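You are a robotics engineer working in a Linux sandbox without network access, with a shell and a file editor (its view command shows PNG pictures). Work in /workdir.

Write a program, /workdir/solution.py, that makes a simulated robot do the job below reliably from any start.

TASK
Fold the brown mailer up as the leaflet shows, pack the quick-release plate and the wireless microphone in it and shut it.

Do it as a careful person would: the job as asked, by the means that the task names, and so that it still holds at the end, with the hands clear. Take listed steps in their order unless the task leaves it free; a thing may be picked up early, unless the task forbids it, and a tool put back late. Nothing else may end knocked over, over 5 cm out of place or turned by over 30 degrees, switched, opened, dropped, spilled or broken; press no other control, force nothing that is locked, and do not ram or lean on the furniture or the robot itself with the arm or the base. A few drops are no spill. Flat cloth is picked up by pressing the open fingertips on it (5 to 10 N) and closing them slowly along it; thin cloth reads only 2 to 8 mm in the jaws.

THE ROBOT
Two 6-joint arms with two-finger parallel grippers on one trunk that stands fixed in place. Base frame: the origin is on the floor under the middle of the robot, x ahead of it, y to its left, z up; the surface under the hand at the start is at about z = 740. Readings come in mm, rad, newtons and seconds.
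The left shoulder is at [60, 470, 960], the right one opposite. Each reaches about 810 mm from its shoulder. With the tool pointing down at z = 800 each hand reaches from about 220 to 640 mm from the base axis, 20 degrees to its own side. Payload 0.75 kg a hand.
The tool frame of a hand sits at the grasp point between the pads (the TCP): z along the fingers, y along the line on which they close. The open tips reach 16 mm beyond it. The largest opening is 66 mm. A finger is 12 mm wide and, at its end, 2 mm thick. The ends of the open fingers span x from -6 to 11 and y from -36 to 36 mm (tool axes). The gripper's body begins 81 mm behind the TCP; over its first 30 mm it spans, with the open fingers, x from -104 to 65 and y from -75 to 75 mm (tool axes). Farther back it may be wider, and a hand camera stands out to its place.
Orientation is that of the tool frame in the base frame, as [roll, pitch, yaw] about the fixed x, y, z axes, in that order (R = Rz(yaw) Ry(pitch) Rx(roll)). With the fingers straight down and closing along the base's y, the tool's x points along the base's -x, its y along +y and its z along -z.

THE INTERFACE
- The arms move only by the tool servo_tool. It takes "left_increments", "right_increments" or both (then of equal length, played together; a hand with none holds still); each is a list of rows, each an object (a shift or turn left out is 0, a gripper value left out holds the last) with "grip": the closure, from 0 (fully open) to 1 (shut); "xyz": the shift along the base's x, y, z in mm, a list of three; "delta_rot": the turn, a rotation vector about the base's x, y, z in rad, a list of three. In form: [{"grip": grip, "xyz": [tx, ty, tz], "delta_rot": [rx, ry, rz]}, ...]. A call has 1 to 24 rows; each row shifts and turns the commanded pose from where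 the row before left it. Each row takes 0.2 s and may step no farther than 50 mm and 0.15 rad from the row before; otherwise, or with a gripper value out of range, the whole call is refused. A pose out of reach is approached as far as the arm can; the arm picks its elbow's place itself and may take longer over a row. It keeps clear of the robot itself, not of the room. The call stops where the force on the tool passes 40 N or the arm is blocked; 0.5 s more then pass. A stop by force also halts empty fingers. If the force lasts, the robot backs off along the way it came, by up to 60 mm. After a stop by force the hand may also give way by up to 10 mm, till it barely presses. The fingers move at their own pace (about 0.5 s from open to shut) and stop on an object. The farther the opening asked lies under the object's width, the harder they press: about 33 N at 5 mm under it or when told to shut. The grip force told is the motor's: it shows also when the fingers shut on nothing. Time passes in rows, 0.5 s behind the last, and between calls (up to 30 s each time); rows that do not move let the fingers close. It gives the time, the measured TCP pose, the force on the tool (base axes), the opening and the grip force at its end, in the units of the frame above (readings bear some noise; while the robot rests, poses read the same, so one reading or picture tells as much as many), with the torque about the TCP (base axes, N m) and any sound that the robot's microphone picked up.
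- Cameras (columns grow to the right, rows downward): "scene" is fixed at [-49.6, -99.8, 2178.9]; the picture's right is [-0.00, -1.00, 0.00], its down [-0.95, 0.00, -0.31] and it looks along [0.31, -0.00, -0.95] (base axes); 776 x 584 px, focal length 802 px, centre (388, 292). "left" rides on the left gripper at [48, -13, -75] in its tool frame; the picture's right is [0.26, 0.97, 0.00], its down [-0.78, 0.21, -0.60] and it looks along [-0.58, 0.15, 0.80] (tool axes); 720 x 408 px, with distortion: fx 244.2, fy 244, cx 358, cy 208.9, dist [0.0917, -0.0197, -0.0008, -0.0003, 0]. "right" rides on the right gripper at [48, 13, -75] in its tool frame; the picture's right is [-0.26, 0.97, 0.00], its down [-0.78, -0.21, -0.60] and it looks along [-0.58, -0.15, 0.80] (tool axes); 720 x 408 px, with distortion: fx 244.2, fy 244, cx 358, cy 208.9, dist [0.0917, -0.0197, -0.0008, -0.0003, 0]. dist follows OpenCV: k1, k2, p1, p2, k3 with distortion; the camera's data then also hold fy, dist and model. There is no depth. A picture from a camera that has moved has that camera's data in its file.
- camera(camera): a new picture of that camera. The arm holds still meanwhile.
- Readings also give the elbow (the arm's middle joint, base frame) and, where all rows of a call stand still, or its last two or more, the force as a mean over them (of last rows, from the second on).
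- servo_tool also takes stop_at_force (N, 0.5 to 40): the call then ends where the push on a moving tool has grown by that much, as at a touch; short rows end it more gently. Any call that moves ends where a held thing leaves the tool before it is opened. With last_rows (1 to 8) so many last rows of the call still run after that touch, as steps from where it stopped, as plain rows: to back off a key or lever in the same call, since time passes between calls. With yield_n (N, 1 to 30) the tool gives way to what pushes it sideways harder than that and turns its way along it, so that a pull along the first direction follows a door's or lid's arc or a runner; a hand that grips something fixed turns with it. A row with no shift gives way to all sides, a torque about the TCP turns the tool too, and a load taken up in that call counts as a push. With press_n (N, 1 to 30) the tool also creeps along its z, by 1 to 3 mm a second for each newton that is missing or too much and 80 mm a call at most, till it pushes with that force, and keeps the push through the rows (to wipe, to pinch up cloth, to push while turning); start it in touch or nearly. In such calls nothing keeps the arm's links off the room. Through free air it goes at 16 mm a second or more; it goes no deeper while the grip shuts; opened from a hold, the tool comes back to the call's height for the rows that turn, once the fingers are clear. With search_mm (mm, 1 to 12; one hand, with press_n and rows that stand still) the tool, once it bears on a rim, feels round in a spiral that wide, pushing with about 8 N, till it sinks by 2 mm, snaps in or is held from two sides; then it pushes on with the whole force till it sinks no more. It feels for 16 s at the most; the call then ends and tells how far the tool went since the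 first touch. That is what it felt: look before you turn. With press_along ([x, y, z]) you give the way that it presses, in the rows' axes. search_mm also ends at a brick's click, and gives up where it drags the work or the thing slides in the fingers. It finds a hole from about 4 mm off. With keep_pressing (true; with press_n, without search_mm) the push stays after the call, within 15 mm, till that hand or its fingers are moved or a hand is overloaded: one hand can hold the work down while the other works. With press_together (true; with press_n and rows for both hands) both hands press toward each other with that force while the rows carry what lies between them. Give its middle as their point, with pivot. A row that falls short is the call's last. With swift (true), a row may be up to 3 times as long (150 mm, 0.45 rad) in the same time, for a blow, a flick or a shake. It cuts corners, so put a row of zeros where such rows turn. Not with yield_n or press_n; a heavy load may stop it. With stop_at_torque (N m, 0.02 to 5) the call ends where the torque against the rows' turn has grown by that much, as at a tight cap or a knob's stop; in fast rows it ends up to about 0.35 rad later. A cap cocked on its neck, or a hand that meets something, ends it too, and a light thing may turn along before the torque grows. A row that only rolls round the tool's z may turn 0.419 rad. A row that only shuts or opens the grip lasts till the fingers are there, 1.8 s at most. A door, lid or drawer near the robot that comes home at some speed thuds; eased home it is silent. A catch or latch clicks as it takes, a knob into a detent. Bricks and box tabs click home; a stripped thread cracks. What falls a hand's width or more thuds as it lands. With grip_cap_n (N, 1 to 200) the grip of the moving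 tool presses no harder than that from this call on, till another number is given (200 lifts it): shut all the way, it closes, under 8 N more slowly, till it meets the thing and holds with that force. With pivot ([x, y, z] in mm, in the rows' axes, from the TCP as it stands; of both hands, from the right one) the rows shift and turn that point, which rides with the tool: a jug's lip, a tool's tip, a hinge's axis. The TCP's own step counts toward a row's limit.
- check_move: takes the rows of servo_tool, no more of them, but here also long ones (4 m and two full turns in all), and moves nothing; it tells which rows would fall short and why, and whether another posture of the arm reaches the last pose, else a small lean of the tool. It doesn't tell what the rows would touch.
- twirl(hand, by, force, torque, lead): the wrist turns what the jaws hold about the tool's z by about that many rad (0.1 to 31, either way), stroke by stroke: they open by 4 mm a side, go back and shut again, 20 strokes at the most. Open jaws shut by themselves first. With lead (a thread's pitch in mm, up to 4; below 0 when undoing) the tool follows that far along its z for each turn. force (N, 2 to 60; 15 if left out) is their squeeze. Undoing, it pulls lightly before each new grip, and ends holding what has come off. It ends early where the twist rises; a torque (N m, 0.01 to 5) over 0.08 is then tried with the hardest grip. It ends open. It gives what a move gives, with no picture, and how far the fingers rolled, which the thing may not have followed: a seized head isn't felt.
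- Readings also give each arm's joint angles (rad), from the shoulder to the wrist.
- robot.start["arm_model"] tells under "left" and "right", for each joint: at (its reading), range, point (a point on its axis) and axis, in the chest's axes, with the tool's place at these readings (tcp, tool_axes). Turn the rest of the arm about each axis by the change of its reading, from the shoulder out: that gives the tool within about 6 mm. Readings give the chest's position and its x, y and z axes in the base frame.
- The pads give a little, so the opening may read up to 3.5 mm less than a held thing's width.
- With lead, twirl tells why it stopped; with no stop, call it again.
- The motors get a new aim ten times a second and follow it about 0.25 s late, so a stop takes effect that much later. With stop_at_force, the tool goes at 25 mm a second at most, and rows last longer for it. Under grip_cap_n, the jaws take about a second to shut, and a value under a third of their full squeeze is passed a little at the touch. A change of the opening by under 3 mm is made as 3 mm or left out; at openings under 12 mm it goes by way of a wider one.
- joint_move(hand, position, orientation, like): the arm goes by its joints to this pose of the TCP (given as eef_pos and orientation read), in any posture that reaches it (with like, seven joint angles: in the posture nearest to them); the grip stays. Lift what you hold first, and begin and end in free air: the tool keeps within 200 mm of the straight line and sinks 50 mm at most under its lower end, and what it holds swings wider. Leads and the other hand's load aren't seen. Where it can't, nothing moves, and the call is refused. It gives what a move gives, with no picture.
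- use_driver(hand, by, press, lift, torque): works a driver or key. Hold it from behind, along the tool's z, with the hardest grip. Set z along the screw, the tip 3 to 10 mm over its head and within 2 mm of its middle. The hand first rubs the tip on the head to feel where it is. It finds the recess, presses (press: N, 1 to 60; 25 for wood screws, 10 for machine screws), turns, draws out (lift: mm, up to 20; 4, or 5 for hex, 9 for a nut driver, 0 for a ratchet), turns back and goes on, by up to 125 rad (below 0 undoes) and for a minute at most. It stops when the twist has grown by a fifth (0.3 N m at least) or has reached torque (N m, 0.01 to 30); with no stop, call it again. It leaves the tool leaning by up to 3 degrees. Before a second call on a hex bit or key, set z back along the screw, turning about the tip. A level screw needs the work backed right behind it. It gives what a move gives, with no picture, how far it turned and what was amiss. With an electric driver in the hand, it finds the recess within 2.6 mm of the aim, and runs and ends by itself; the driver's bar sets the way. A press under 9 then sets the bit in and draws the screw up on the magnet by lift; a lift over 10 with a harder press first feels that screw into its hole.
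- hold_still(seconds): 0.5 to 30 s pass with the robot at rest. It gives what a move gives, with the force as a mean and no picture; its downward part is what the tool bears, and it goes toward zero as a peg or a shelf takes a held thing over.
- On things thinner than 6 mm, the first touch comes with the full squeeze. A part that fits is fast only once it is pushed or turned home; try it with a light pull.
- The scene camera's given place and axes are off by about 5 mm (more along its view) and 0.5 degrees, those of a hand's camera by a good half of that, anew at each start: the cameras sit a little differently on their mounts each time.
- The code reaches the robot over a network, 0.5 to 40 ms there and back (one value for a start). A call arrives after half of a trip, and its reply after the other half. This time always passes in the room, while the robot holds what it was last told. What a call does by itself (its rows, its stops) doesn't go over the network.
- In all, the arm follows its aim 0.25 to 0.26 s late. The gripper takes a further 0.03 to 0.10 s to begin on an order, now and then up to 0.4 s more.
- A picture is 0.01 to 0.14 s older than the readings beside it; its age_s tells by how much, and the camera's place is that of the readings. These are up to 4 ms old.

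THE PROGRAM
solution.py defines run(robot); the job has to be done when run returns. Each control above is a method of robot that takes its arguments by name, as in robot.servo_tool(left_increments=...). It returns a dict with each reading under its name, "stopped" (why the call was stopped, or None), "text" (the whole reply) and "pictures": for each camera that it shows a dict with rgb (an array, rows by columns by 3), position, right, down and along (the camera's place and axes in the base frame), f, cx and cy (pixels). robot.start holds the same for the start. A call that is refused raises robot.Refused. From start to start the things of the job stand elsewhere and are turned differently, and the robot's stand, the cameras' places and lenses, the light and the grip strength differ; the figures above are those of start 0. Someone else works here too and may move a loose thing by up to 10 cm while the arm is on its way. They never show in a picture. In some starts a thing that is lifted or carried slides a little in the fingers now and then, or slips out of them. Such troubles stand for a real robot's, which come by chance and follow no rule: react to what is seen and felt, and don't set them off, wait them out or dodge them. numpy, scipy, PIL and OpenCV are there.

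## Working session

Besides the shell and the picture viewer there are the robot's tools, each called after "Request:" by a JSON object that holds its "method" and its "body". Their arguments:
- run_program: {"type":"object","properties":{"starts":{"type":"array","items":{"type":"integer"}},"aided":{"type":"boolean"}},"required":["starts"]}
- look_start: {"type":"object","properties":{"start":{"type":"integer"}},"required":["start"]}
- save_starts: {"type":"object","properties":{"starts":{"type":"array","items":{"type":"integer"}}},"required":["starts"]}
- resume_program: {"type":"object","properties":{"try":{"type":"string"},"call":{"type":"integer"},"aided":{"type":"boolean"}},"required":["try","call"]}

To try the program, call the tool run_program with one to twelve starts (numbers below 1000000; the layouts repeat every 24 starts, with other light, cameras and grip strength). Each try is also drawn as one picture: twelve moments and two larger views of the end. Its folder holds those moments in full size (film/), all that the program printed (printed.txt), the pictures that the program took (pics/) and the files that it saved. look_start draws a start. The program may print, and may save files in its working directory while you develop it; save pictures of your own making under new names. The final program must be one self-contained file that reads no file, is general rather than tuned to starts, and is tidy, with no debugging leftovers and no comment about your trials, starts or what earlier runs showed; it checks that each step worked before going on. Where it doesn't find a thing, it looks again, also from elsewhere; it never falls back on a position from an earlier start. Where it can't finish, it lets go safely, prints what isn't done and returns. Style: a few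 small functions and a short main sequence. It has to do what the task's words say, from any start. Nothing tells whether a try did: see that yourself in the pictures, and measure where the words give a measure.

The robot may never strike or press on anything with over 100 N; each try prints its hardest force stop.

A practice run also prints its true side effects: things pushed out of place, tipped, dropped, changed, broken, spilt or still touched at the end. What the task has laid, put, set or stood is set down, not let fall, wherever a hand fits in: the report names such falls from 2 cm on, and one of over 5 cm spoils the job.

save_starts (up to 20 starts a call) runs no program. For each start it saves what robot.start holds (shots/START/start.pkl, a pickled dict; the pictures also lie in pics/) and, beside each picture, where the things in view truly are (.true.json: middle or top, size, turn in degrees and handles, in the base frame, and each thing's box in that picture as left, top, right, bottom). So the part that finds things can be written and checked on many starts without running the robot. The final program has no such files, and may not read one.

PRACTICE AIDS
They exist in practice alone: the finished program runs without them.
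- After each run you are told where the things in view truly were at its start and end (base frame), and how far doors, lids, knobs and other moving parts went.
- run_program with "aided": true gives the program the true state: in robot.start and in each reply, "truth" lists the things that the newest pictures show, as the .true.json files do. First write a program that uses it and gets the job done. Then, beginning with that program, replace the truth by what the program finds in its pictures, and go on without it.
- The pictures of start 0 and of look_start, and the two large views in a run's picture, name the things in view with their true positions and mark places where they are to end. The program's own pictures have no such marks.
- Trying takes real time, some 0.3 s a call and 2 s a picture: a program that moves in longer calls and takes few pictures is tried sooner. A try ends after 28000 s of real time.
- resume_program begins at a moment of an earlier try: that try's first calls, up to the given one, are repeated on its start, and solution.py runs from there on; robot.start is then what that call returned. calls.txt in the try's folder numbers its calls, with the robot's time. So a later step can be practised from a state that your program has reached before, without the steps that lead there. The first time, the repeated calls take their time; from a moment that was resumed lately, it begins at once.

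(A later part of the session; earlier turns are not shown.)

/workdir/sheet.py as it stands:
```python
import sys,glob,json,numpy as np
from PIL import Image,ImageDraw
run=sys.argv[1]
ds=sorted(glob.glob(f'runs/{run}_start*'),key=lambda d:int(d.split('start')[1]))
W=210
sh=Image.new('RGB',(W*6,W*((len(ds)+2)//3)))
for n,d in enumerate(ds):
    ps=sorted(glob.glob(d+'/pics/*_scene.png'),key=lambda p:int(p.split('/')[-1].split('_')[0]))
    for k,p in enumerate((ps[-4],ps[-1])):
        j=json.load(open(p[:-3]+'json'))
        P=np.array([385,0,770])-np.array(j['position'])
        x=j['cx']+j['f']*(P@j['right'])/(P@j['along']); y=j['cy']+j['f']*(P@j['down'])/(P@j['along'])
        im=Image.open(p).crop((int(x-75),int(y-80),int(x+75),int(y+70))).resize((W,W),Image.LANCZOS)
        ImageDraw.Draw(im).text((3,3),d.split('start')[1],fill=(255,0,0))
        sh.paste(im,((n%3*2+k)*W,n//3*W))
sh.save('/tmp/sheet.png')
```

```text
truly, parts that move: brown mailer left back ear turns from 90 (shut) to 0 (open) degrees: 0 at the start, -17 to 164.8 on the way, 89.6 at the end; brown mailer left lid wing turns from 90 (shut) to 0 (open) degrees: 0 at the start, -0.2 to 106.9 on the way, 89.1 at the end; brown mailer left outer wall turns from 90 (shut) to 0 (open) degrees: 0 at the start, -0.1 to 90.4 on the way, 89.6 at the end; brown mailer left wall top turns from 90 (shut) to 0 (open) degrees: 0 at the start, 0 to 98.2 on the way, 80.2 at the end; brown mailer left inner wall turns from 90 (shut) to 0 (open) degrees: 0 at the start, 0 to 110.5 on the way, 99.1 at the end; brown mailer right front ear turns from 90 (shut) to 0 (open) degrees: -0 at the start, -16.6 to 168 on the way, 89.5 at the end; brown mailer back wall turns from 90 (shut) to 0 (open) degrees: -0 at the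 start, -0.3 to 138.9 on the way, 90.7 at the end; brown mailer right outer wall turns from 90 (shut) to 0 (open) degrees: 0 at the start, -0.1 to 96 on the way, 89.6 at the end
The mailer is folded, packed and shut.

start 498: the program ran to its end; ended at 976 s after 571 calls; force stops 0; side effects: none; picture: runs/091_start498/film.png
truly, at the start (base frame, mm): brown mailer middle [362.0, -87.0, 741.0], turned -71.0 degrees; quick-release plate middle [555.0, 177.0, 748.0], turned -87.0 degrees; brown mailer inside top [366.0, -86.0, 743.0], turned -71.0 degrees; wireless microphone middle [568.0, -228.0, 749.0], turned 86.0 degrees; brown mailer right outer wall middle [403.0, -210.0, 741.0], turned to 0.0 degrees (shut 90.0, open 0.0); brown mailer right wall top middle [415.0, -243.0, 741.0], turned to 0.0 degrees (shut 90.0, open 0.0); brown mailer right front ear middle [314.0, -232.0, 741.0], turned to -0.0 degrees (shut 90.0, open 0.0); brown mailer right inner wall middle [426.0, -276.0, 741.0], turned to 0.0 degrees (shut 90.0, open 0.0); brown mailer right back ear middle [488.0, -174.0, 741.0], turned to 0.0 degrees (shut 90.0, open 0.0); brown mailer left inner wall middle [299.0, 102.0, 741.0], turned to 0.0 degrees (shut 90.0, open 0.0); brown mailer front wall middle [274.0, -117.0, 741.0], turned to 0.0 degrees (shut 90.0, open 0.0); brown mailer left wall top middle [309.0, 69.0, 741.0], turned to 0.0 degrees (shut 90.0, open 0.0); brown mailer left outer wall middle [321.0, 36.0, 741.0], turned to 0.0 degrees (shut 90.0, open 0.0); brown mailer left front ear middle [236.0, 0.0, 741.0], turned to -0.0 degrees (shut 90.0, open 0.0); brown mailer back wall middle [450.0, -57.0, 741.0], turned to -0.0 degrees (shut 90.0, open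 0.0); brown mailer left back ear middle [410.0, 58.0, 741.0], turned to 0.0 degrees (shut 90.0, open 0.0)
truly, at the end (base frame, mm): brown mailer left wall top middle [362.0, 98.0, 805.0], turned to 79.4 degrees (shut 90.0, open 0.0); brown mailer right wall top middle [354.0, -93.0, 805.0], turned to 80.6 degrees (shut 90.0, open 0.0); brown mailer left outer wall middle [362.0, 101.0, 773.0], turned to 89.7 degrees (shut 90.0, open 0.0); brown mailer right outer wall middle [354.0, -96.0, 773.0], turned to 89.6 degrees (shut 90.0, open 0.0); brown mailer left inner wall middle [361.0, 94.0, 775.0], turned to 99.8 degrees (shut 90.0, open 0.0); brown mailer left lid wing middle [362.0, 90.0, 779.0], turned to 89.1 degrees (shut 90.0, open 0.0); brown mailer right inner wall middle [354.0, -89.0, 775.0], turned to 98.7 degrees (shut 90.0, open 0.0); brown mailer right lid wing middle [355.0, -85.0, 779.0], turned to 89.1 degrees (shut 90.0, open 0.0); brown mailer lid middle [358.0, 2.0, 802.0], turned to 91.1 degrees (shut 90.0, open 0.0); brown mailer front wall middle [296.0, 5.0, 773.0], turned to 89.2 degrees (shut 90.0, open 0.0); brown mailer back wall middle [419.0, 0.0, 773.0], turned to 91.1 degrees (shut 90.0, open 0.0)
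truly, parts that move: brown mailer right outer wall turns from 90 (shut) to 0 (open) degrees: 0 at the start, -0.4 to 95.6 on the way, 89.6 at the end; brown mailer right wall top turns from 90 (shut) to 0 (open) degrees: 0 at the start, 0 to 98.3 on the way, 80.6 at the end; brown mailer right front ear turns from 90 (shut) to 0 (open) degrees: -0 at the start, -16.5 to 170.7 on the way, 89.5 at the end; brown mailer right inner wall turns from 90 (shut) to 0 (open) degrees: 0 at the start, -0.1 to 109.4 on the way, 98.7 at the end; brown mailer right back ear turns from 90 (shut) to 0 (open) degrees: 0 at the start, -16.6 to 165.9 on the way, 89.5 at the end; brown mailer left inner wall turns from 90 (shut) to 0 (open) degrees: 0 at the start, 0 to 108.9 on the way, 99.8 at the end; brown mailer front wall turns from 90 (shut) to 0 (open) degrees: 0 at the start, 0 to 139.7 on the way, 89.2 at the end; brown mailer left wall top turns from 90 (shut) to 0 (open) degrees: 0 at the start, 0 to 98.3 on the way, 79.4 at the end
The mailer is folded, packed and shut.

start 500: the program ran to its end; ended at 1021 s after 604 calls; force stops 0; side effects: none; picture: runs/091_start500/film.png
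truly, at the start (base frame, mm): brown mailer middle [373.0, -49.0, 741.0], turned 161.0 degrees; quick-release plate middle [310.0, 246.0, 748.0], turned -78.0 degrees; brown mailer inside top [371.0, -53.0, 743.0], turned 161.0 degrees; wireless microphone middle [484.0, -358.0, 749.0], turned 75.0 degrees; brown mailer left lid wing middle [417.0, -261.0, 741.0], turned to 0.0 degrees (shut 90.0, open 0.0); brown mailer left back ear middle [459.0, -176.0, 741.0], turned to 0.0 degrees (shut 90.0, open 0.0); brown mailer lid middle [313.0, -224.0, 741.0], turned to -0.0 degrees (shut 90.0, open 0.0); brown mailer right front ear middle [287.0, 77.0, 741.0], turned to -0.0 degrees (shut 90.0, open 0.0); brown mailer tuck flap middle [284.0, -307.0, 741.0], turned to -0.0 degrees (shut 90.0, open 0.0); brown mailer back wall middle [342.0, -137.0, 741.0], turned to -0.0 degrees (shut 90.0, open 0.0); brown mailer front wall middle [403.0, 38.0, 741.0], turned to 0.0 degrees (shut 90.0, open 0.0); brown mailer left outer wall middle [496.0, -91.0, 741.0], turned to 0.0 degrees (shut 90.0, open 0.0); brown mailer left wall top middle [529.0, -103.0, 741.0], turned to 0.0 degrees (shut 90.0, open 0.0); brown mailer right outer wall middle [250.0, -7.0, 741.0], turned to 0.0 degrees (shut 90.0, open 0.0); brown mailer left inner wall middle [561.0, -114.0, 741.0], turned to 0.0 degrees (shut 90.0, open 0.0); brown mailer right wall top middle [217.0, 4.0, 741.0], turned to 0.0 degrees (shut 90.0, open 0.0)
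truly, at the end (base frame, mm): brown mailer middle [361.0, 3.0, 741.0], turned -88.0 degrees; brown mailer left wall top middle [357.0, 98.0, 805.0], turned to 81.7 degrees (shut 90.0, open 0.0); brown mailer right wall top middle [364.0, -92.0, 805.0], turned to 80.4 degrees (shut 90.0, open 0.0); brown mailer left outer wall middle [357.0, 101.0, 773.0], turned to 89.6 degrees (shut 90.0, open 0.0); brown mailer right outer wall middle [364.0, -96.0, 773.0], turned to 89.6 degrees (shut 90.0, open 0.0); brown mailer left inner wall middle [358.0, 94.0, 774.0], turned to 97.6 degrees (shut 90.0, open 0.0); brown mailer left lid wing middle [358.0, 90.0, 779.0], turned to 89.1 degrees (shut 90.0, open 0.0); brown mailer right inner wall middle [364.0, -89.0, 775.0], turned to 98.9 degrees (shut 90.0, open 0.0); brown mailer lid middle [362.0, 3.0, 802.0], turned to 91.5 degrees (shut 90.0, open 0.0); brown mailer front wall middle [299.0, 1.0, 773.0], turned to 89.3 degrees (shut 90.0, open 0.0); brown mailer back wall middle [422.0, 5.0, 773.0], turned to 90.7 degrees (shut 90.0, open 0.0); leaflet middle [707.0, -413.0, 873.0], turned -88.0 degrees
truly, parts that move: brown mailer left lid wing turns from 90 (shut) to 0 (open) degrees: 0 at the start, 0 to 106.4 on the way, 89.1 at the end; brown mailer left back ear turns from 90 (shut) to 0 (open) degrees: 0 at the start, -16.9 to 166.5 on the way, 89.6 at the end; brown mailer lid turns from 90 (shut) to 0 (open) degrees: -0 at the start, -1.5 to 91.5 on the way, 91.5 at the end; brown mailer right front ear turns from 90 (shut) to 0 (open) degrees: -0 at the start, -16.5 to 169.3 on the way, 89.5 at the end; brown mailer tuck flap turns from 90 (shut) to 0 (open) degrees: -0 at the start, -0 to 117.4 on the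 way, 88.1 at the end; brown mailer back wall turns from 90 (shut) to 0 (open) degrees: -0 at the start, -0.3 to 138.6 on the way, 90.7 at the end; brown mailer front wall turns from 90 (shut) to 0 (open) degrees: 0 at the start, 0 to 139.1 on the way, 89.3 at the end; brown mailer left outer wall turns from 90 (shut) to 0 (open) degrees: 0 at the start, -0.3 to 90.4 on the way, 89.6 at the end
The mailer is folded, packed and shut.

start 502: the program ran to its end; ended at 782 s after 475 calls; force stops 1, the hardest at 40 N; side effects: return box front is still touched; return box lid is still touched; return box flap is still touched; picture: runs/091_start502/film.png
truly, at the start (base frame, mm): brown mailer middle [367.0, -24.0, 741.0], turned -161.0 degrees; quick-release plate middle [423.0, 269.0, 748.0], turned -108.0 degrees; brown mailer inside top [368.0, -28.0, 743.0], turned -161.0 degrees; wireless microphone middle [400.0, -438.0, 749.0], turned -165.0 degrees; brown mailer lid middle [427.0, -199.0, 741.0], turned to -0.0 degrees (shut 90.0, open 0.0); brown mailer right lid wing middle [323.0, -236.0, 741.0], turned to 0.0 degrees (shut 90.0, open 0.0); brown mailer back wall middle [397.0, -112.0, 741.0], turned to -0.0 degrees (shut 90.0, open 0.0); brown mailer right back ear middle [281.0, -151.0, 741.0], turned to 0.0 degrees (shut 90.0, open 0.0); brown mailer tuck flap middle [456.0, -281.0, 741.0], turned to -0.0 degrees (shut 90.0, open 0.0); brown mailer left lid wing middle [532.0, -163.0, 741.0], turned to 0.0 degrees (shut 90.0, open 0.0); brown mailer right outer wall middle [244.0, -67.0, 741.0], turned to 0.0 degrees (shut 90.0, open 0.0); brown mailer left back ear middle [512.0, -71.0, 741.0], turned to 0.0 degrees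 (shut 90.0, open 0.0); brown mailer right wall top middle [211.0, -78.0, 741.0], turned to 0.0 degrees (shut 90.0, open 0.0); brown mailer front wall middle [336.0, 63.0, 741.0], turned to 0.0 degrees (shut 90.0, open 0.0); brown mailer right front ear middle [221.0, 22.0, 741.0], turned to -0.0 degrees (shut 90.0, open 0.0); brown mailer right inner wall middle [178.0, -90.0, 741.0], turned to 0.0 degrees (shut 90.0, open 0.0)
truly, at the end (base frame, mm): brown mailer middle [297.0, -322.0, 741.0], turned -51.0 degrees; quick-release plate middle [399.0, 432.0, 748.0], turned 145.0 degrees; brown mailer inside top [300.0, -320.0, 743.0], turned -51.0 degrees; wireless microphone middle [399.0, -431.0, 749.0], turned -149.0 degrees; brown mailer lid middle [323.0, -301.0, 856.0], turned to 34.4 degrees (shut 90.0, open 0.0); brown mailer tuck flap middle [295.0, -324.0, 934.0], turned to -19.3 degrees (shut 90.0, open 0.0); brown mailer right inner wall middle [364.0, -405.0, 807.0], turned to 61.7 degrees (shut 90.0, open 0.0); brown mailer right back ear middle [386.0, -376.0, 773.0], turned to 84.7 degrees (shut 90.0, open 0.0); brown mailer right front ear middle [323.0, -426.0, 779.0], turned to 86.0 degrees (shut 90.0, open 0.0); brown mailer right outer wall middle [371.0, -414.0, 766.0], turned to 51.6 degrees (shut 90.0, open 0.0); brown mailer front wall middle [242.0, -367.0, 771.0], turned to 72.1 degrees (shut 90.0, open 0.0); brown mailer left lid wing middle [254.0, -215.0, 856.0], turned to 0.3 degrees (shut 90.0, open 0.0); brown mailer left back ear middle [264.0, -223.0, 773.0], turned to 82.4 degrees (shut 90.0, open 0.0); brown mailer left front ear middle [202.0, -275.0, 779.0], turned to 86.9 degrees (shut 90.0, open 0.0); brown mailer left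 outer wall middle [216.0, -221.0, 742.0], turned to 0.1 degrees (shut 90.0, open 0.0); brown mailer left wall top middle [194.0, -194.0, 742.0], turned to 0.5 degrees (shut 90.0, open 0.0)
truly, parts that move: brown mailer lid turns from 90 (shut) to 0 (open) degrees: -0 at the start, -0.8 to 34.4 on the way, 34.4 at the end; brown mailer right lid wing turns from 90 (shut) to 0 (open) degrees: 0 at the start, -0.4 to 0.3 on the way, -0.4 at the end; brown mailer back wall turns from 90 (shut) to 0 (open) degrees: -0 at the start, -0.3 to 138.9 on the way, 87 at the end; brown mailer right back ear turns from 90 (shut) to 0 (open) degrees: 0 at the start, -17.4 to 165.6 on the way, 84.7 at the end; brown mailer tuck flap turns from 90 (shut) to 0 (open) degrees: -0 at the start, -19.3 to -0 on the way, -19.3 at the end; brown mailer left lid wing turns from 90 (shut) to 0 (open) degrees: 0 at the start, 0 to 0.4 on the way, 0.3 at the end; brown mailer right outer wall turns from 90 (shut) to 0 (open) degrees: 0 at the start, -0.1 to 95.8 on the way, 51.6 at the end; brown mailer left back ear turns from 90 (shut) to 0 (open) degrees: 0 at the start, -16.9 to 164.1 on the way, 82.4 at the end
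Backing off: stopped in row 7 (left hand): the force on the tool passed its limit at 40 N (the readings are from after the stop); the commanded pose is now the measured one
Stopped: the mailer is not to be seen. Not done: roll up and lock the right side; roll up and lock the left side; pack the quick-release plate; pack the microphone; fold the tuck flap; fold the lid's wings; lead the wings into the box; shut the lid.
```

View /workdir/runs/091_start502/film.png

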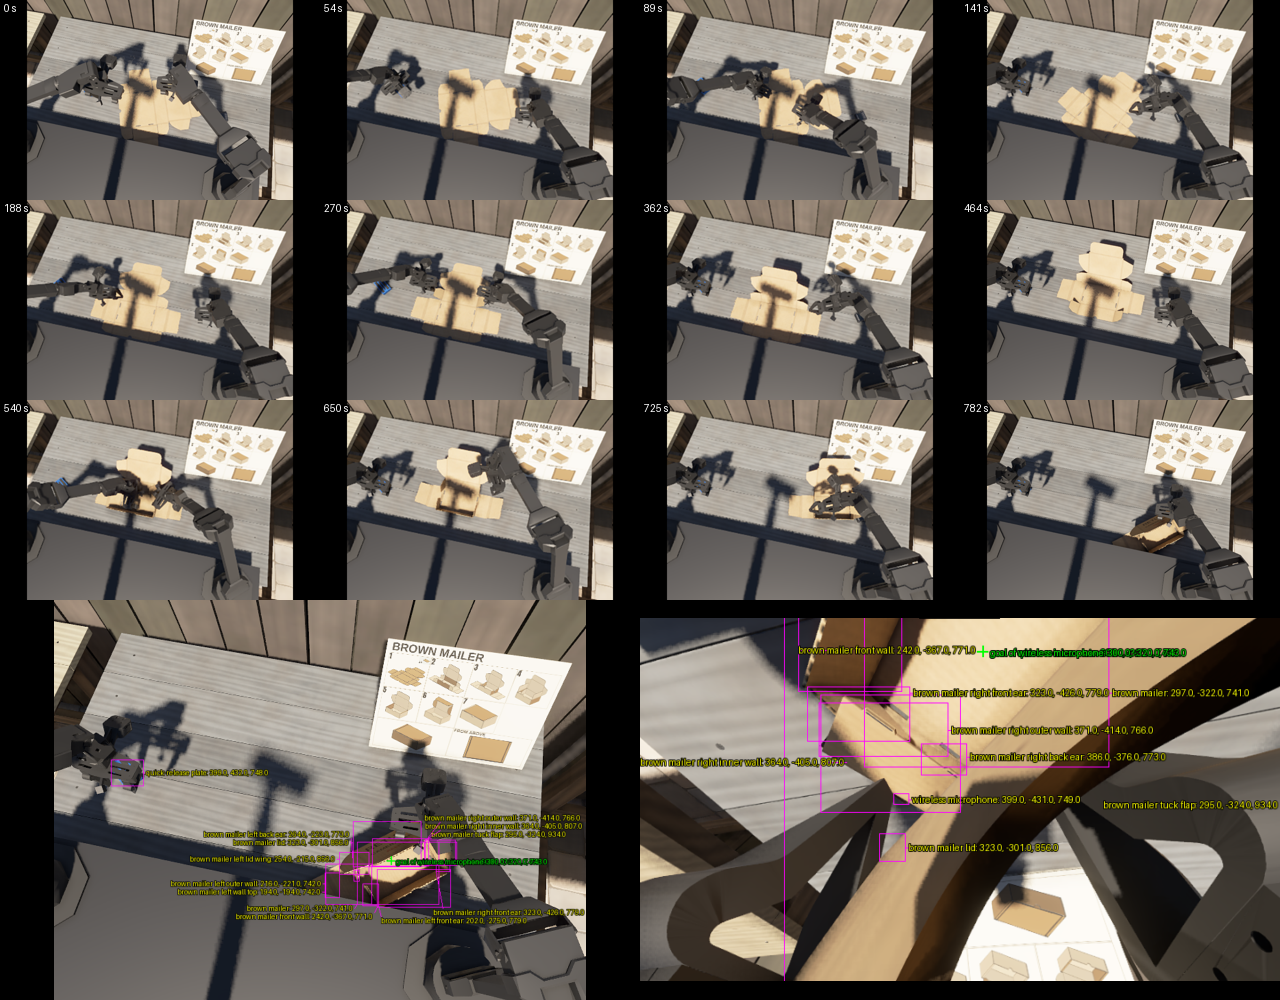

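```bash
cd /workdir && python3 sheet.py 091; ls runs/091_start502/pics/*.png | sed 's/.*\///' | tr '\n' ' '; echo; wc runs/091_start502/calls.txt; tail -130 runs/091_start502/calls.txt | cut -c1-150; wc -l src/*
```

```text
000_left.png 000_right.png 000_scene.png 003_left.png 006_left.png 008_left.png 010_left.png 012_left.png 015_left.png 018_right.png 021_right.png 023_right.png 025_right.png 027_right.png 030_right.png 032_scene.png 037_left.png 039_left.png 041_left.png 055_right.png 058_right.png 060_right.png 084_left.png 086_left.png 090_right.png 092_right.png 094_scene.png 107_left.png 109_left.png 113_right.png 115_right.png 117_scene.png 129_left.png 131_left.png 135_right.png 137_right.png 139_scene.png 141_left.png 143_left.png 145_left.png 147_left.png 150_left.png 152_left.png 158_left.png 160_left.png 162_left.png 165_left.png 168_right.png 170_right.png 172_right.png 174_right.png 177_right.png 179_right.png 185_right.png 187_right.png 189_right.png 192_right.png 194_scene.png 204_left.png 206_left.png 209_right.png 211_right.png 214_scene.png 231_left.png 233_left.png 237_right.png 239_right.png 241_scene.png 252_left.png 254_left.png 257_right.png 259_right.png 261_scene.png 274_left.png 276_left.png 280_right.png 282_right.png 284_scene.png 295_left.png 297_left.png 300_right.png 302_right.png 304_scene.png 321_left.png 323_left.png 326_right.png 328_right.png 330_scene.png 341_left.png 343_left.png 346_right.png 348_right.png 350_scene.png 363_left.png 365_left.png 368_right.png 370_right.png 372_scene.png 390_left.png 392_left.png 395_right.png 397_right.png 399_scene.png 417_left.png 419_left.png 422_right.png 424_right.png 426_scene.png 444_left.png 446_left.png 449_right.png 452_right.png 454_scene.png 481_left.png 483_left.png 487_right.png 489_right.png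 491_scene.png 493_left.png 495_left.png 497_left.png 499_left.png 501_left.png 504_left.png 507_right.png 509_right.png 511_right.png 513_right.png 515_right.png 517_right.png 519_scene.png 
  471  1884 10138 runs/091_start502/calls.txt
342 543.9 s servo_tool
343 546.1 s servo_tool
344 548.4 s servo_tool
345 550.8 s servo_tool
346 553.3 s joint_move
347 553.3 s camera
348 555.2 s joint_move
349 555.2 s camera
350 557.2 s joint_move
351 559.6 s joint_move
352 559.7 s camera
353 561.5 s joint_move
354 561.6 s camera
355 563.6 s joint_move
356 563.6 s camera
357 569.2 s joint_move
358 571.5 s servo_tool
359 574.3 s servo_tool
360 576.1 s joint_move
361 577.5 s servo_tool
362 578.8 s servo_tool
363 583.2 s servo_tool
364 585.5 s servo_tool
365 588.1 s servo_tool
366 592.5 s servo_tool
367 594.8 s servo_tool
368 596.5 s servo_tool
369 598.6 s servo_tool
370 601.0 s servo_tool
371 603.3 s servo_tool
372 605.8 s joint_move
373 605.8 s camera
374 607.6 s joint_move
375 607.7 s camera
376 609.6 s joint_move
377 612.2 s joint_move
378 612.2 s camera
379 614.1 s joint_move
380 614.1 s camera
381 616.1 s joint_move
382 616.1 s camera
383 620.3 s joint_move
384 621.4 s joint_move
385 622.5 s servo_tool
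386 624.2 s servo_tool
387 625.6 s servo_tool
388 627.1 s servo_tool
389 628.9 s servo_tool
390 629.7 s servo_tool
391 630.4 s servo_tool
392 631.2 s servo_tool
393 632.0 s servo_tool
394 632.7 s servo_tool
395 633.5 s servo_tool
396 634.2 s servo_tool
397 638.6 s servo_tool
398 640.3 s servo_tool
399 642.2 s joint_move
400 642.2 s camera
401 644.1 s joint_move
402 644.1 s camera
403 646.1 s joint_move
404 647.9 s joint_move
405 647.9 s camera
406 649.8 s joint_move
407 649.8 s camera
408 651.8 s joint_move
409 651.8 s camera
410 657.5 s joint_move
411 659.5 s servo_tool
412 662.2 s servo_tool
413 664.3 s joint_move
414 665.8 s servo_tool
415 667.6 s servo_tool
416 673.0 s servo_tool
417 674.3 s servo_tool
418 676.6 s servo_tool
419 678.8 s servo_tool
420 681.9 s joint_move
421 683.3 s servo_tool
422 685.4 s servo_tool
423 688.4 s servo_tool
424 691.5 s servo_tool
425 695.1 s servo_tool
426 699.2 s servo_tool
427 701.0 s servo_tool
428 704.4 s servo_tool
429 706.6 s servo_tool
430 708.8 s servo_tool
431 710.5 s servo_tool
432 712.9 s servo_tool
433 715.2 s servo_tool
434 719.1 s joint_move
435 719.1 s camera
436 721.0 s joint_move
437 721.0 s camera
438 723.0 s joint_move
439 725.2 s joint_move
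440 725.3 s camera
441 727.1 s joint_move
442 727.2 s camera
443 729.2 s joint_move
444 729.2 s camera
445 760.8 s joint_move
446 760.9 s camera
447 762.5 s joint_move
448 762.5 s camera
449 763.9 s joint_move
450 763.9 s camera
451 765.7 s joint_move
452 765.7 s camera
453 767.3 s joint_move
454 767.3 s camera
455 768.8 s joint_move
456 768.9 s camera
457 770.7 s joint_move
458 772.4 s joint_move
459 772.4 s camera
460 774.0 s joint_move
461 774.1 s camera
462 775.4 s joint_move
463 775.4 s camera
464 777.2 s joint_move
465 777.2 s camera
466 778.8 s joint_move
467 778.8 s camera
468 780.4 s joint_move
469 780.4 s camera
470 782.3 s joint_move
471 782.3 s camera
   66 src/a_base.py
  273 src/b_arm.py
  133 src/c_things.py
  327 src/d_see.py
  713 src/e_steps.py
   34 src/f_main.py
   16 src/x_survey.py
 1562 total
```

View /tmp/sheet.png

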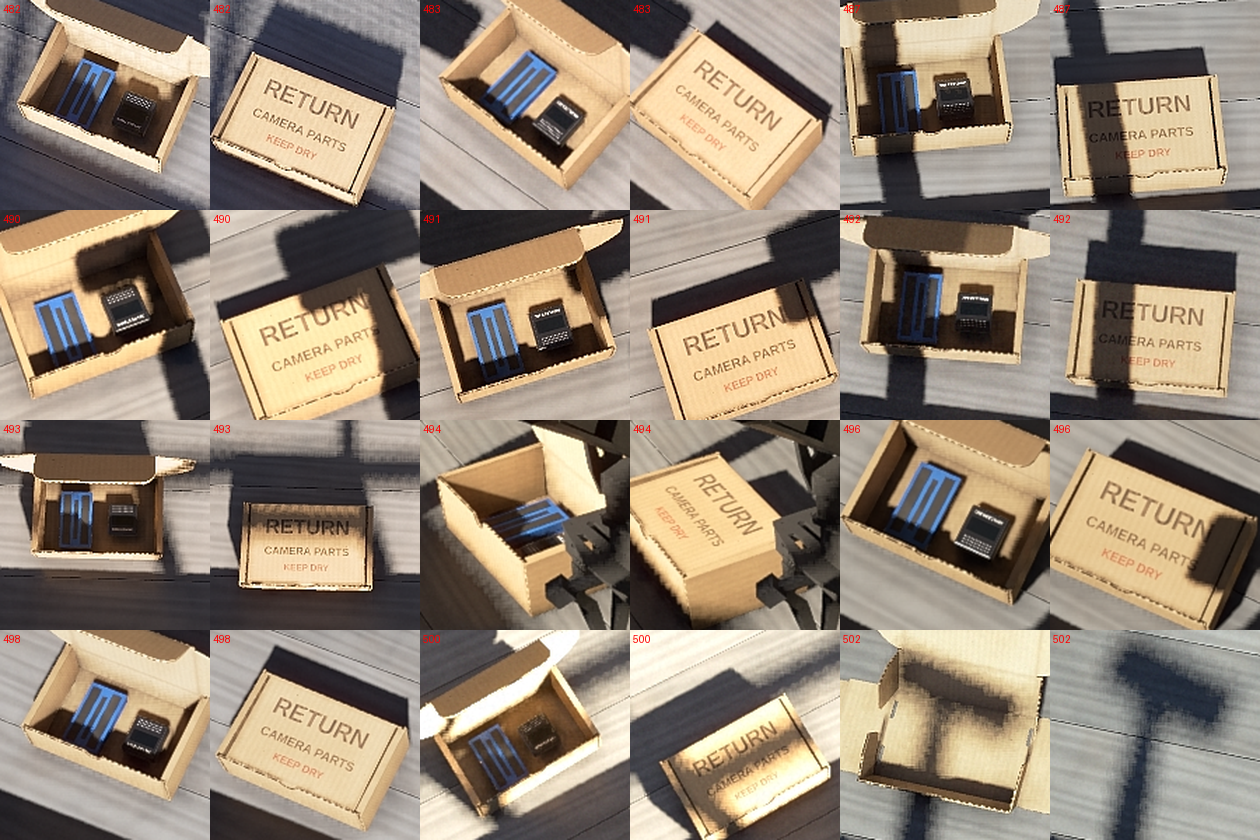

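```bash
cd /workdir && cat src/a_base.py src/b_arm.py src/f_main.py
```

```text
"""Folds a one-piece card mailer, packs a quick-release plate and a microphone in it and shuts it.

The flat blank serves as the target on which arms and cameras are calibrated. After that a jointed
model of the mailer is fitted to the edges in the pictures, to aim each fold and to check it.
Lengths are in mm and forces in N; folds and tool leans are in degrees, joints and yaws in rad.
"""
from collections import namedtuple
from contextlib import suppress
from functools import partial
from itertools import accumulate, combinations, product, starmap

import cv2
import numpy as np
from scipy.linalg import block_diag
from scipy.ndimage import gaussian_filter1d
from scipy.optimize import least_squares
from scipy.spatial.transform import Rotation

HANDS = ("left", "right")
SIDE = {"left": 1, "right": -1}
TABLE = 740.0
JAWS = 66.0
X, Y, Z = np.eye(3)
NONE = np.zeros(3)


class Snag(Exception):
    """Something did not go as it should."""


def unit(v):
    return np.asarray(v, float) / np.linalg.norm(v, axis=-1, keepdims=True)


def cos(degrees):
    return np.cos(np.radians(degrees))


def sin(degrees):
    return np.sin(np.radians(degrees))


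def blend(a, b, t):
    return a + (b - a) * t


def wrap(angle, period=2 * np.pi):
    return (angle + period / 2) % period - period / 2


def rotation(vector):
    return cv2.Rodrigues(np.asarray(vector, float))[0]


def turn(axis, degrees):
    return rotation(axis * np.radians(degrees))


def turn_between(a, b):
    return Rotation.from_matrix(b @ a.T).as_rotvec()


def tool_axes(pointing, closing):
    z = unit(pointing)
    y = unit(closing - z * (closing @ z))
    return np.c_[np.cross(y, z), y, z]


# ---------------------------------------------------------------- arms

Pose = namedtuple("Pose", "place axes gap push", defaults=(JAWS, NONE))

JOINTS = [0, 1, 3, 4, 5, 6]
WRIST = 200.0
COMPLIANCE = np.array([7, 2.8, 3.3, 10, 11, 10]) * 1e-6
SAG = np.array([0, 2.8, 1.4, 0, 0, 0]) * 1e-3
FRICTION = np.array([3.7, 2.6, 3.2, 3.5, 5, 3.5]) * 1e-3
MASSES = np.array([0, 0.8, 0.35, 0.4, 0.1, 0.85])
ZEROS, FLEX, SHIFT, LEAN, LENS_SHIFT, LENS_TURN = (slice(*s) for s in ((0, 6), (6, 10), (10, 13), (13, 15), (15, 18), (18, 21)))


def read_pose(reply, hand):
    return np.array(reply[hand + "_eef_pos"]), Rotation.from_euler("xyz", reply[hand + "_orientation"]).as_matrix()


def camera_axes(picture):
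    return np.c_[picture["right"], picture["down"], picture["along"]]


def between(a, b, t):
    axes = rotation(t * turn_between(a.axes, b.axes)) @ a.axes
    return Pose(blend(a.place, b.place, t), axes, blend(a.gap, b.gap, t), blend(a.push, b.push, t))


def gravity_torques(points, axes, tool):
    centres = np.r_[(points[:5] + points[1:]) / 2, [points[4] + tool @ [-15, 0, 110]]]
    moments = np.cumsum((MASSES[:, None] * centres)[::-1], axis=0)[::-1]
    levers = moments - np.cumsum(MASSES[::-1])[::-1, None] * points
    return 9.81e-3 * (axes[:, 1] * levers[:, 0] - axes[:, 0] * levers[:, 1])


class Arm:
    """One arm: its kinematics as read, its calibrated errors and what it was last told."""

    sizes = np.repeat([0.04, 0.004, 0.015, 6, 0.01, 3, 0.005], [6, 2, 2, 3, 2, 3, 3])

    def __init__(self, hand, start):
        model, chest = start["arm_model"][hand], np.array(start["chest position"])
        self.zero, axes, points, self.limits = (np.array(model[key])[JOINTS] for key in ("at", "axis", "point", "range"))
        self.axes, self.points = unit(axes), points + chest
        self.tool = np.array(model["tcp"]) + chest, Rotation.from_matrix(np.array(model["tool_axes"]).T).as_matrix()
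        self.twists = np.zeros((6, 4, 4))
        self.twists[:, :3, :3] = np.cross(np.eye(3), self.axes[:, None])
        self.twists[:, :3, 3] = np.cross(self.points, self.axes)
        self.told = place, tool = read_pose(start, hand)
        picture = start["pictures"][hand]
        self.lens = (picture["position"] - place) @ tool, tool.T @ camera_axes(picture)
        self.errors = np.zeros(len(self.sizes))
        self.rise = 0.0
        self.rest_at(np.array(start[hand + "_joint angles"])[JOINTS], JAWS)

    def rest_at(self, q, gap, way=0):
        self.q = self.bent = q
        self.way = np.zeros(6) + way
        self.goal = Pose(*self.tool_pose(q), gap)

    def forward(self, q):
        """The tool's place and axes and the joints' points and axes, as the motors tell them."""
        a = (q - self.zero)[:, None, None]
        steps = np.eye(4) + np.sin(a) * self.twists + (1 - np.cos(a)) * (self.twists @ self.twists)
        links = np.array(list(accumulate(steps, np.matmul)))
        turns, shifts = links[:, :3, :3], links[:, :3, 3]
        points = np.einsum("nij,nj->ni", turns, self.points) + shifts
        return turns[5] @ self.tool[0] + shifts[5], turns[5] @ self.tool[1], points, np.einsum("nij,nj->ni", turns, self.axes)

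    def inverse(self, place, tool, q):
        """The readings nearest to q for a pose as read, and by how much they miss it."""
        for _ in range(60):
            p, r, points, axes = self.forward(q)
            miss = np.r_[place - p, WRIST * turn_between(r, tool)]
            if np.abs(miss).max() < 0.02:
                break
            jacobian = np.c_[np.cross(axes, p - points), WRIST * axes]
            step = np.linalg.solve(jacobian @ jacobian.T + 25 * np.eye(6), jacobian @ miss)
            q = np.clip(q + step * min(1, 0.4 / np.abs(step).max()), *self.limits.T)
        return q, np.abs(miss).max()

    def corrected(self, q, errors):
        _, tool, points, axes = self.forward(q)
        flex = errors[FLEX] * gravity_torques(points, axes, tool)[1:5]
        place, tool, points, _ = self.forward(q + errors[ZEROS] + np.r_[0, flex, 0])
        lean = rotation(np.r_[errors[LEAN], 0])
        return lean @ (place - points[1]) + points[1] + errors[SHIFT], lean @ tool

    def tool_pose(self, q):
        place, tool = self.corrected(q, self.errors)
        return place - self.rise * Z, tool

    def camera_pose(self, q, errors):
        place, tool = self.corrected(q, errors)
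        return place + tool @ (self.lens[0] + errors[LENS_SHIFT]), tool @ rotation(errors[LENS_TURN]) @ self.lens[1]

    def solve(self, pose, q):
        """The readings nearest to q at which the tool truly has this pose, and by how much they miss it."""
        for _ in range(3):
            (place, tool), (p, r, _, _) = self.tool_pose(q), self.forward(q)
            q, miss = self.inverse(p + pose.place - place, pose.axes @ tool.T @ r, q)
        return q, miss

    def loads(self, q):
        _, tool, points, axes = self.forward(q)
        return np.r_[1, gravity_torques(points, axes, tool)[1:3], 1, 1, 1]

    def command(self, pose):
        """The joint command that reaches the pose and pushes as asked, in spite of sag and friction."""
        self.goal, self.q = pose, self.solve(pose, self.q)[0]
        place, tool, points, axes = self.forward(self.q)
        bent = self.q + COMPLIANCE * (np.cross(axes, place + 12 * tool[:, 2] - points) @ pose.push)
        self.way, self.bent = np.clip(self.way + (bent - self.bent) / 0.002, -1, 1), bent
        return bent + (self.way * FRICTION - SAG) * self.loads(self.q)

    def row(self, command, gap):
        place, tool = self.forward(command)[:2]
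        shift, spin = place - self.told[0], turn_between(self.told[1], tool)
        shift, spin = shift / max(1, np.linalg.norm(shift) / 49), spin / max(1, np.linalg.norm(spin) / 0.149)
        self.told = self.told[0] + shift, rotation(spin) @ self.told[1]
        return {"xyz": shift.tolist(), "delta_rot": spin.tolist(), "grip": float(np.clip(1 - gap / JAWS, 0, 1))}

    def rows_to(self, pose, step, squeeze):
        goal, norm = self.goal, np.linalg.norm
        return int(np.ceil(max(1, norm(pose.place - goal.place) / step, norm(turn_between(goal.axes, pose.axes)) / 0.1,
                               abs(pose.gap - goal.gap) / squeeze, norm(pose.push - goal.push) / 8)))

    def room(self, path, q):
        """How far the joints stay from their limits and from the stretched wrist along a path."""
        least = 0.5
        for (a, b), t in product(zip(path, path[1:]), (1 / 3, 2 / 3, 1)):
            q, miss = self.inverse(*between(a, b, t)[:2], q)
            least = min(least, abs(q[4]) - 0.1, (q - self.limits[:, 0]).min(), (self.limits[:, 1] - q).min())
            if miss > 1:
                return least - 1
        return least

    def posture(self, path):
        """The readings at the first pose of a path that leave most room for the rest of it."""
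        seeds = (np.r_[self.q[:3], wrist] for wrist in product((-1.5, 1.5), (1, -1), (-2, 0, 2)))
        found = {tuple(q.round(1)): q for q, miss in (self.solve(path[0], seed) for seed in seeds) if miss < 1}
        if not found:
            raise Snag("a pose is out of reach")
        return max(found.values(), key=lambda q: self.room(path, q) - 0.02 * np.abs(q - self.q).sum())


def standby(hand, pose):
    """The pose with the wrist drawn back to where the tool may swing freely."""
    return Pose(np.array([340, 340 * SIDE[hand], 1090]) + WRIST * pose.axes[:, 2], pose.axes, pose.gap)


class Rig:
    """Moves both arms. Paths are given as {hand: [Pose, ...]}."""

    def __init__(self, robot):
        self.robot, self.reply = robot, robot.start
        self.arms = {hand: Arm(hand, robot.start) for hand in HANDS}
        self.post = Post(robot.start["pictures"]["scene"])
        self.working, self.heard, self.certainty = set(), "", None

    def reading(self, hand):
        return self.arms[hand].inverse(*read_pose(self.reply, hand), np.array(self.reply[hand + "_joint angles"])[JOINTS])[0]

    def offset(self, hand):
        """How far the tool stands from where it should be."""
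        arm = self.arms[hand]
        return arm.tool_pose(self.reading(hand))[0] - arm.goal.place

    def width(self, hand):
        return self.reply[hand + "_width"]

    def take_in(self, reply):
        """Keeps the readings of a move and returns why it ended early, if it did."""
        self.reply = reply
        self.heard += reply.get("heard") or ""
        return reply.get("stopped") or next((key for key in reply if "reach" in key), None)

    def halt(self, reason):
        for hand, arm in self.arms.items():
            arm.told = read_pose(self.reply, hand)
            arm.rest_at(self.reading(hand), arm.goal.gap)
        raise Snag(reason)

    def order(self, hand, command):
        arm = self.arms[hand]
        place, tool = arm.forward(command)[:2]
        stop = self.take_in(self.robot.joint_move(hand=hand, position=place.tolist(), like=np.insert(command, 2, 0).tolist(),
                                                  orientation=Rotation.from_matrix(tool).as_euler("xyz").tolist()))
        arm.told = place, tool
        if stop:
            self.halt(stop)

    def swing(self, hand, q, halvings=2):
        """Goes by the joints, in halves if the whole way is refused."""
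        arm = self.arms[hand]
        try:
            self.order(hand, q)
        except self.robot.Refused as refusal:
            if not halvings:
                raise Snag(f"the {hand} arm finds no way") from refusal
            self.swing(hand, (arm.q + q) / 2, halvings - 1)
            self.swing(hand, q, halvings - 1)
        else:
            arm.rest_at(q, arm.goal.gap, np.sign(q - arm.q))

    def move(self, paths, step=12, squeeze=JAWS, cap=None):
        """Leads the hands along their paths together, by at most `step` and `squeeze` mm a row."""
        rows = {hand: [] for hand in paths}
        for poses in zip(*paths.values()):
            count = max(self.arms[hand].rows_to(pose, step, squeeze) for hand, pose in zip(paths, poses))
            for hand, pose in zip(paths, poses):
                arm = self.arms[hand]
                steps = [between(arm.goal, pose, (k + 1) / count) for k in range(count)]
                rows[hand] += [(arm.command(p), p.gap) for p in steps]
        while any(rows.values()):
            done = self.play({hand: part[:24] for hand, part in rows.items()}, {"grip_cap_n": cap} if cap else {})
            rows = {hand: part[done:] for hand, part in rows.items()}

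    def play(self, rows, options):
        """Sends one call and returns how many of its rows were run."""
        increments = {hand + "_increments": [self.arms[hand].row(*row) for row in part] for hand, part in rows.items()}
        stop = self.take_in(self.robot.servo_tool(**increments, **options))
        if not stop:
            return 24
        if "left the tool" not in stop:
            self.halt(stop)
        done = int(stop.split("row ")[1].split()[0].strip(":"))
        with suppress(self.robot.Refused):
            for hand, part in rows.items():
                self.order(hand, part[done - 1][0])
            return done
        self.halt(stop)

    def enter(self, paths):
        """Brings hands from standby to the first poses of their paths."""
        for hand, path in paths.items():
            self.swing(hand, self.arms[hand].posture([standby(hand, path[0])] + path))
        self.working.update(paths)
        self.move({hand: path[:1] for hand, path in paths.items()}, step=40)

    def rest(self, hands=HANDS):
        ends = {hand: standby(hand, self.arms[hand].goal) for hand in HANDS if hand in hands}
        self.move({hand: [end, end._replace(gap=JAWS)] for hand, end in ends.items()}, step=40)
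        self.working -= set(ends)

    def withdraw(self):
        """Lets go and draws the working hands back to standby, in several goes if they are caught."""
        for _, hand in product(range(3), HANDS):
            if hand in self.working:
                place, axes = self.arms[hand].goal[:2]
                loose = Pose(place, axes, min(JAWS, self.width(hand) + 20))
                with suppress(Snag):
                    self.move({hand: [loose, loose, loose._replace(place=place - 60 * axes[:, 2] + 40 * Z)]}, step=16, cap=200)
                    self.rest(hand)

    def pinch(self, paths):
        """Shuts the jaws at the given poses and makes sure that card is between them."""
        self.move({hand: 3 * path for hand, path in paths.items()}, squeeze=10)
        if min(map(self.width, paths)) < 0.8:
            raise Snag("the jaws have missed the card")

    def touch(self, paths):
        """Feels for what lies at the ends of the paths, and corrects the arms' heights by it."""
        self.move({hand: path[:-1] for hand, path in paths.items()})
        for _ in range(3):
            self.move({hand: [path[-1]._replace(place=path[-1].place - 3 * Z)] for hand, path in paths.items()}, step=8)
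            heights = {hand: np.clip(self.offset(hand)[2] - 3, -4, 4) for hand in paths}
            for hand, height in heights.items():
                arm = self.arms[hand]
                arm.rise += height
                arm.goal = arm.goal._replace(place=arm.goal.place - height * Z)
            if min(heights.values()) > -2:
                return


# ---------------------------------------------------------------- the job

def steps(items):
    """The job as rows of what is to be done, the function that does it and its further arguments."""
    return [("find the things", survey, items),
            *((f"set {items[hand].name} aside", shift_item, park, items, hand) for hand in HANDS),
            ("lay the blank straight", line_up),
            *((f"raise the {wall} wall", raise_wall, wall) for wall in ("back", "front")),
            *((f"fold in the {hand} ears", fold, partial(fold_ears, hand=hand), {f"{hand} {wall} ear": 85 for wall in WALLS})
              for hand in ("right", "left")),
            ("lift the inner walls", fold, pry_inner_walls, both_sides("inner", 15)),
            *((f"roll up and lock the {hand} side", lock_side, hand) for hand in ("right", "left")),
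            *((f"pack {items[hand].name}", shift_item, pack, items, hand) for hand in HANDS),
            ("fold the tuck flap", fold, fold_tuck, {"tuck": 53}),
            ("fold the lid's wings", fold, fold_wings, both_sides("wing", 42)),
            ("lead the wings into the box", fold, lower_lid, {"lid": 34, **both_sides("wing", 86)}),
            ("shut the lid", shut_lid)]


def run(robot):
    rig, (box, items) = Rig(robot), make_things()
    todo = steps(items)
    try:
        while todo:
            _, step, *arguments = todo[0]
            step(rig, box, *arguments)
            todo.pop(0)
    except (Snag, robot.Refused) as trouble:
        rig.withdraw()
        print(f"Stopped: {trouble}. Not done: {'; '.join(row[0] for row in todo)}.")
    else:
        print("The mailer is folded, packed and shut.")
```

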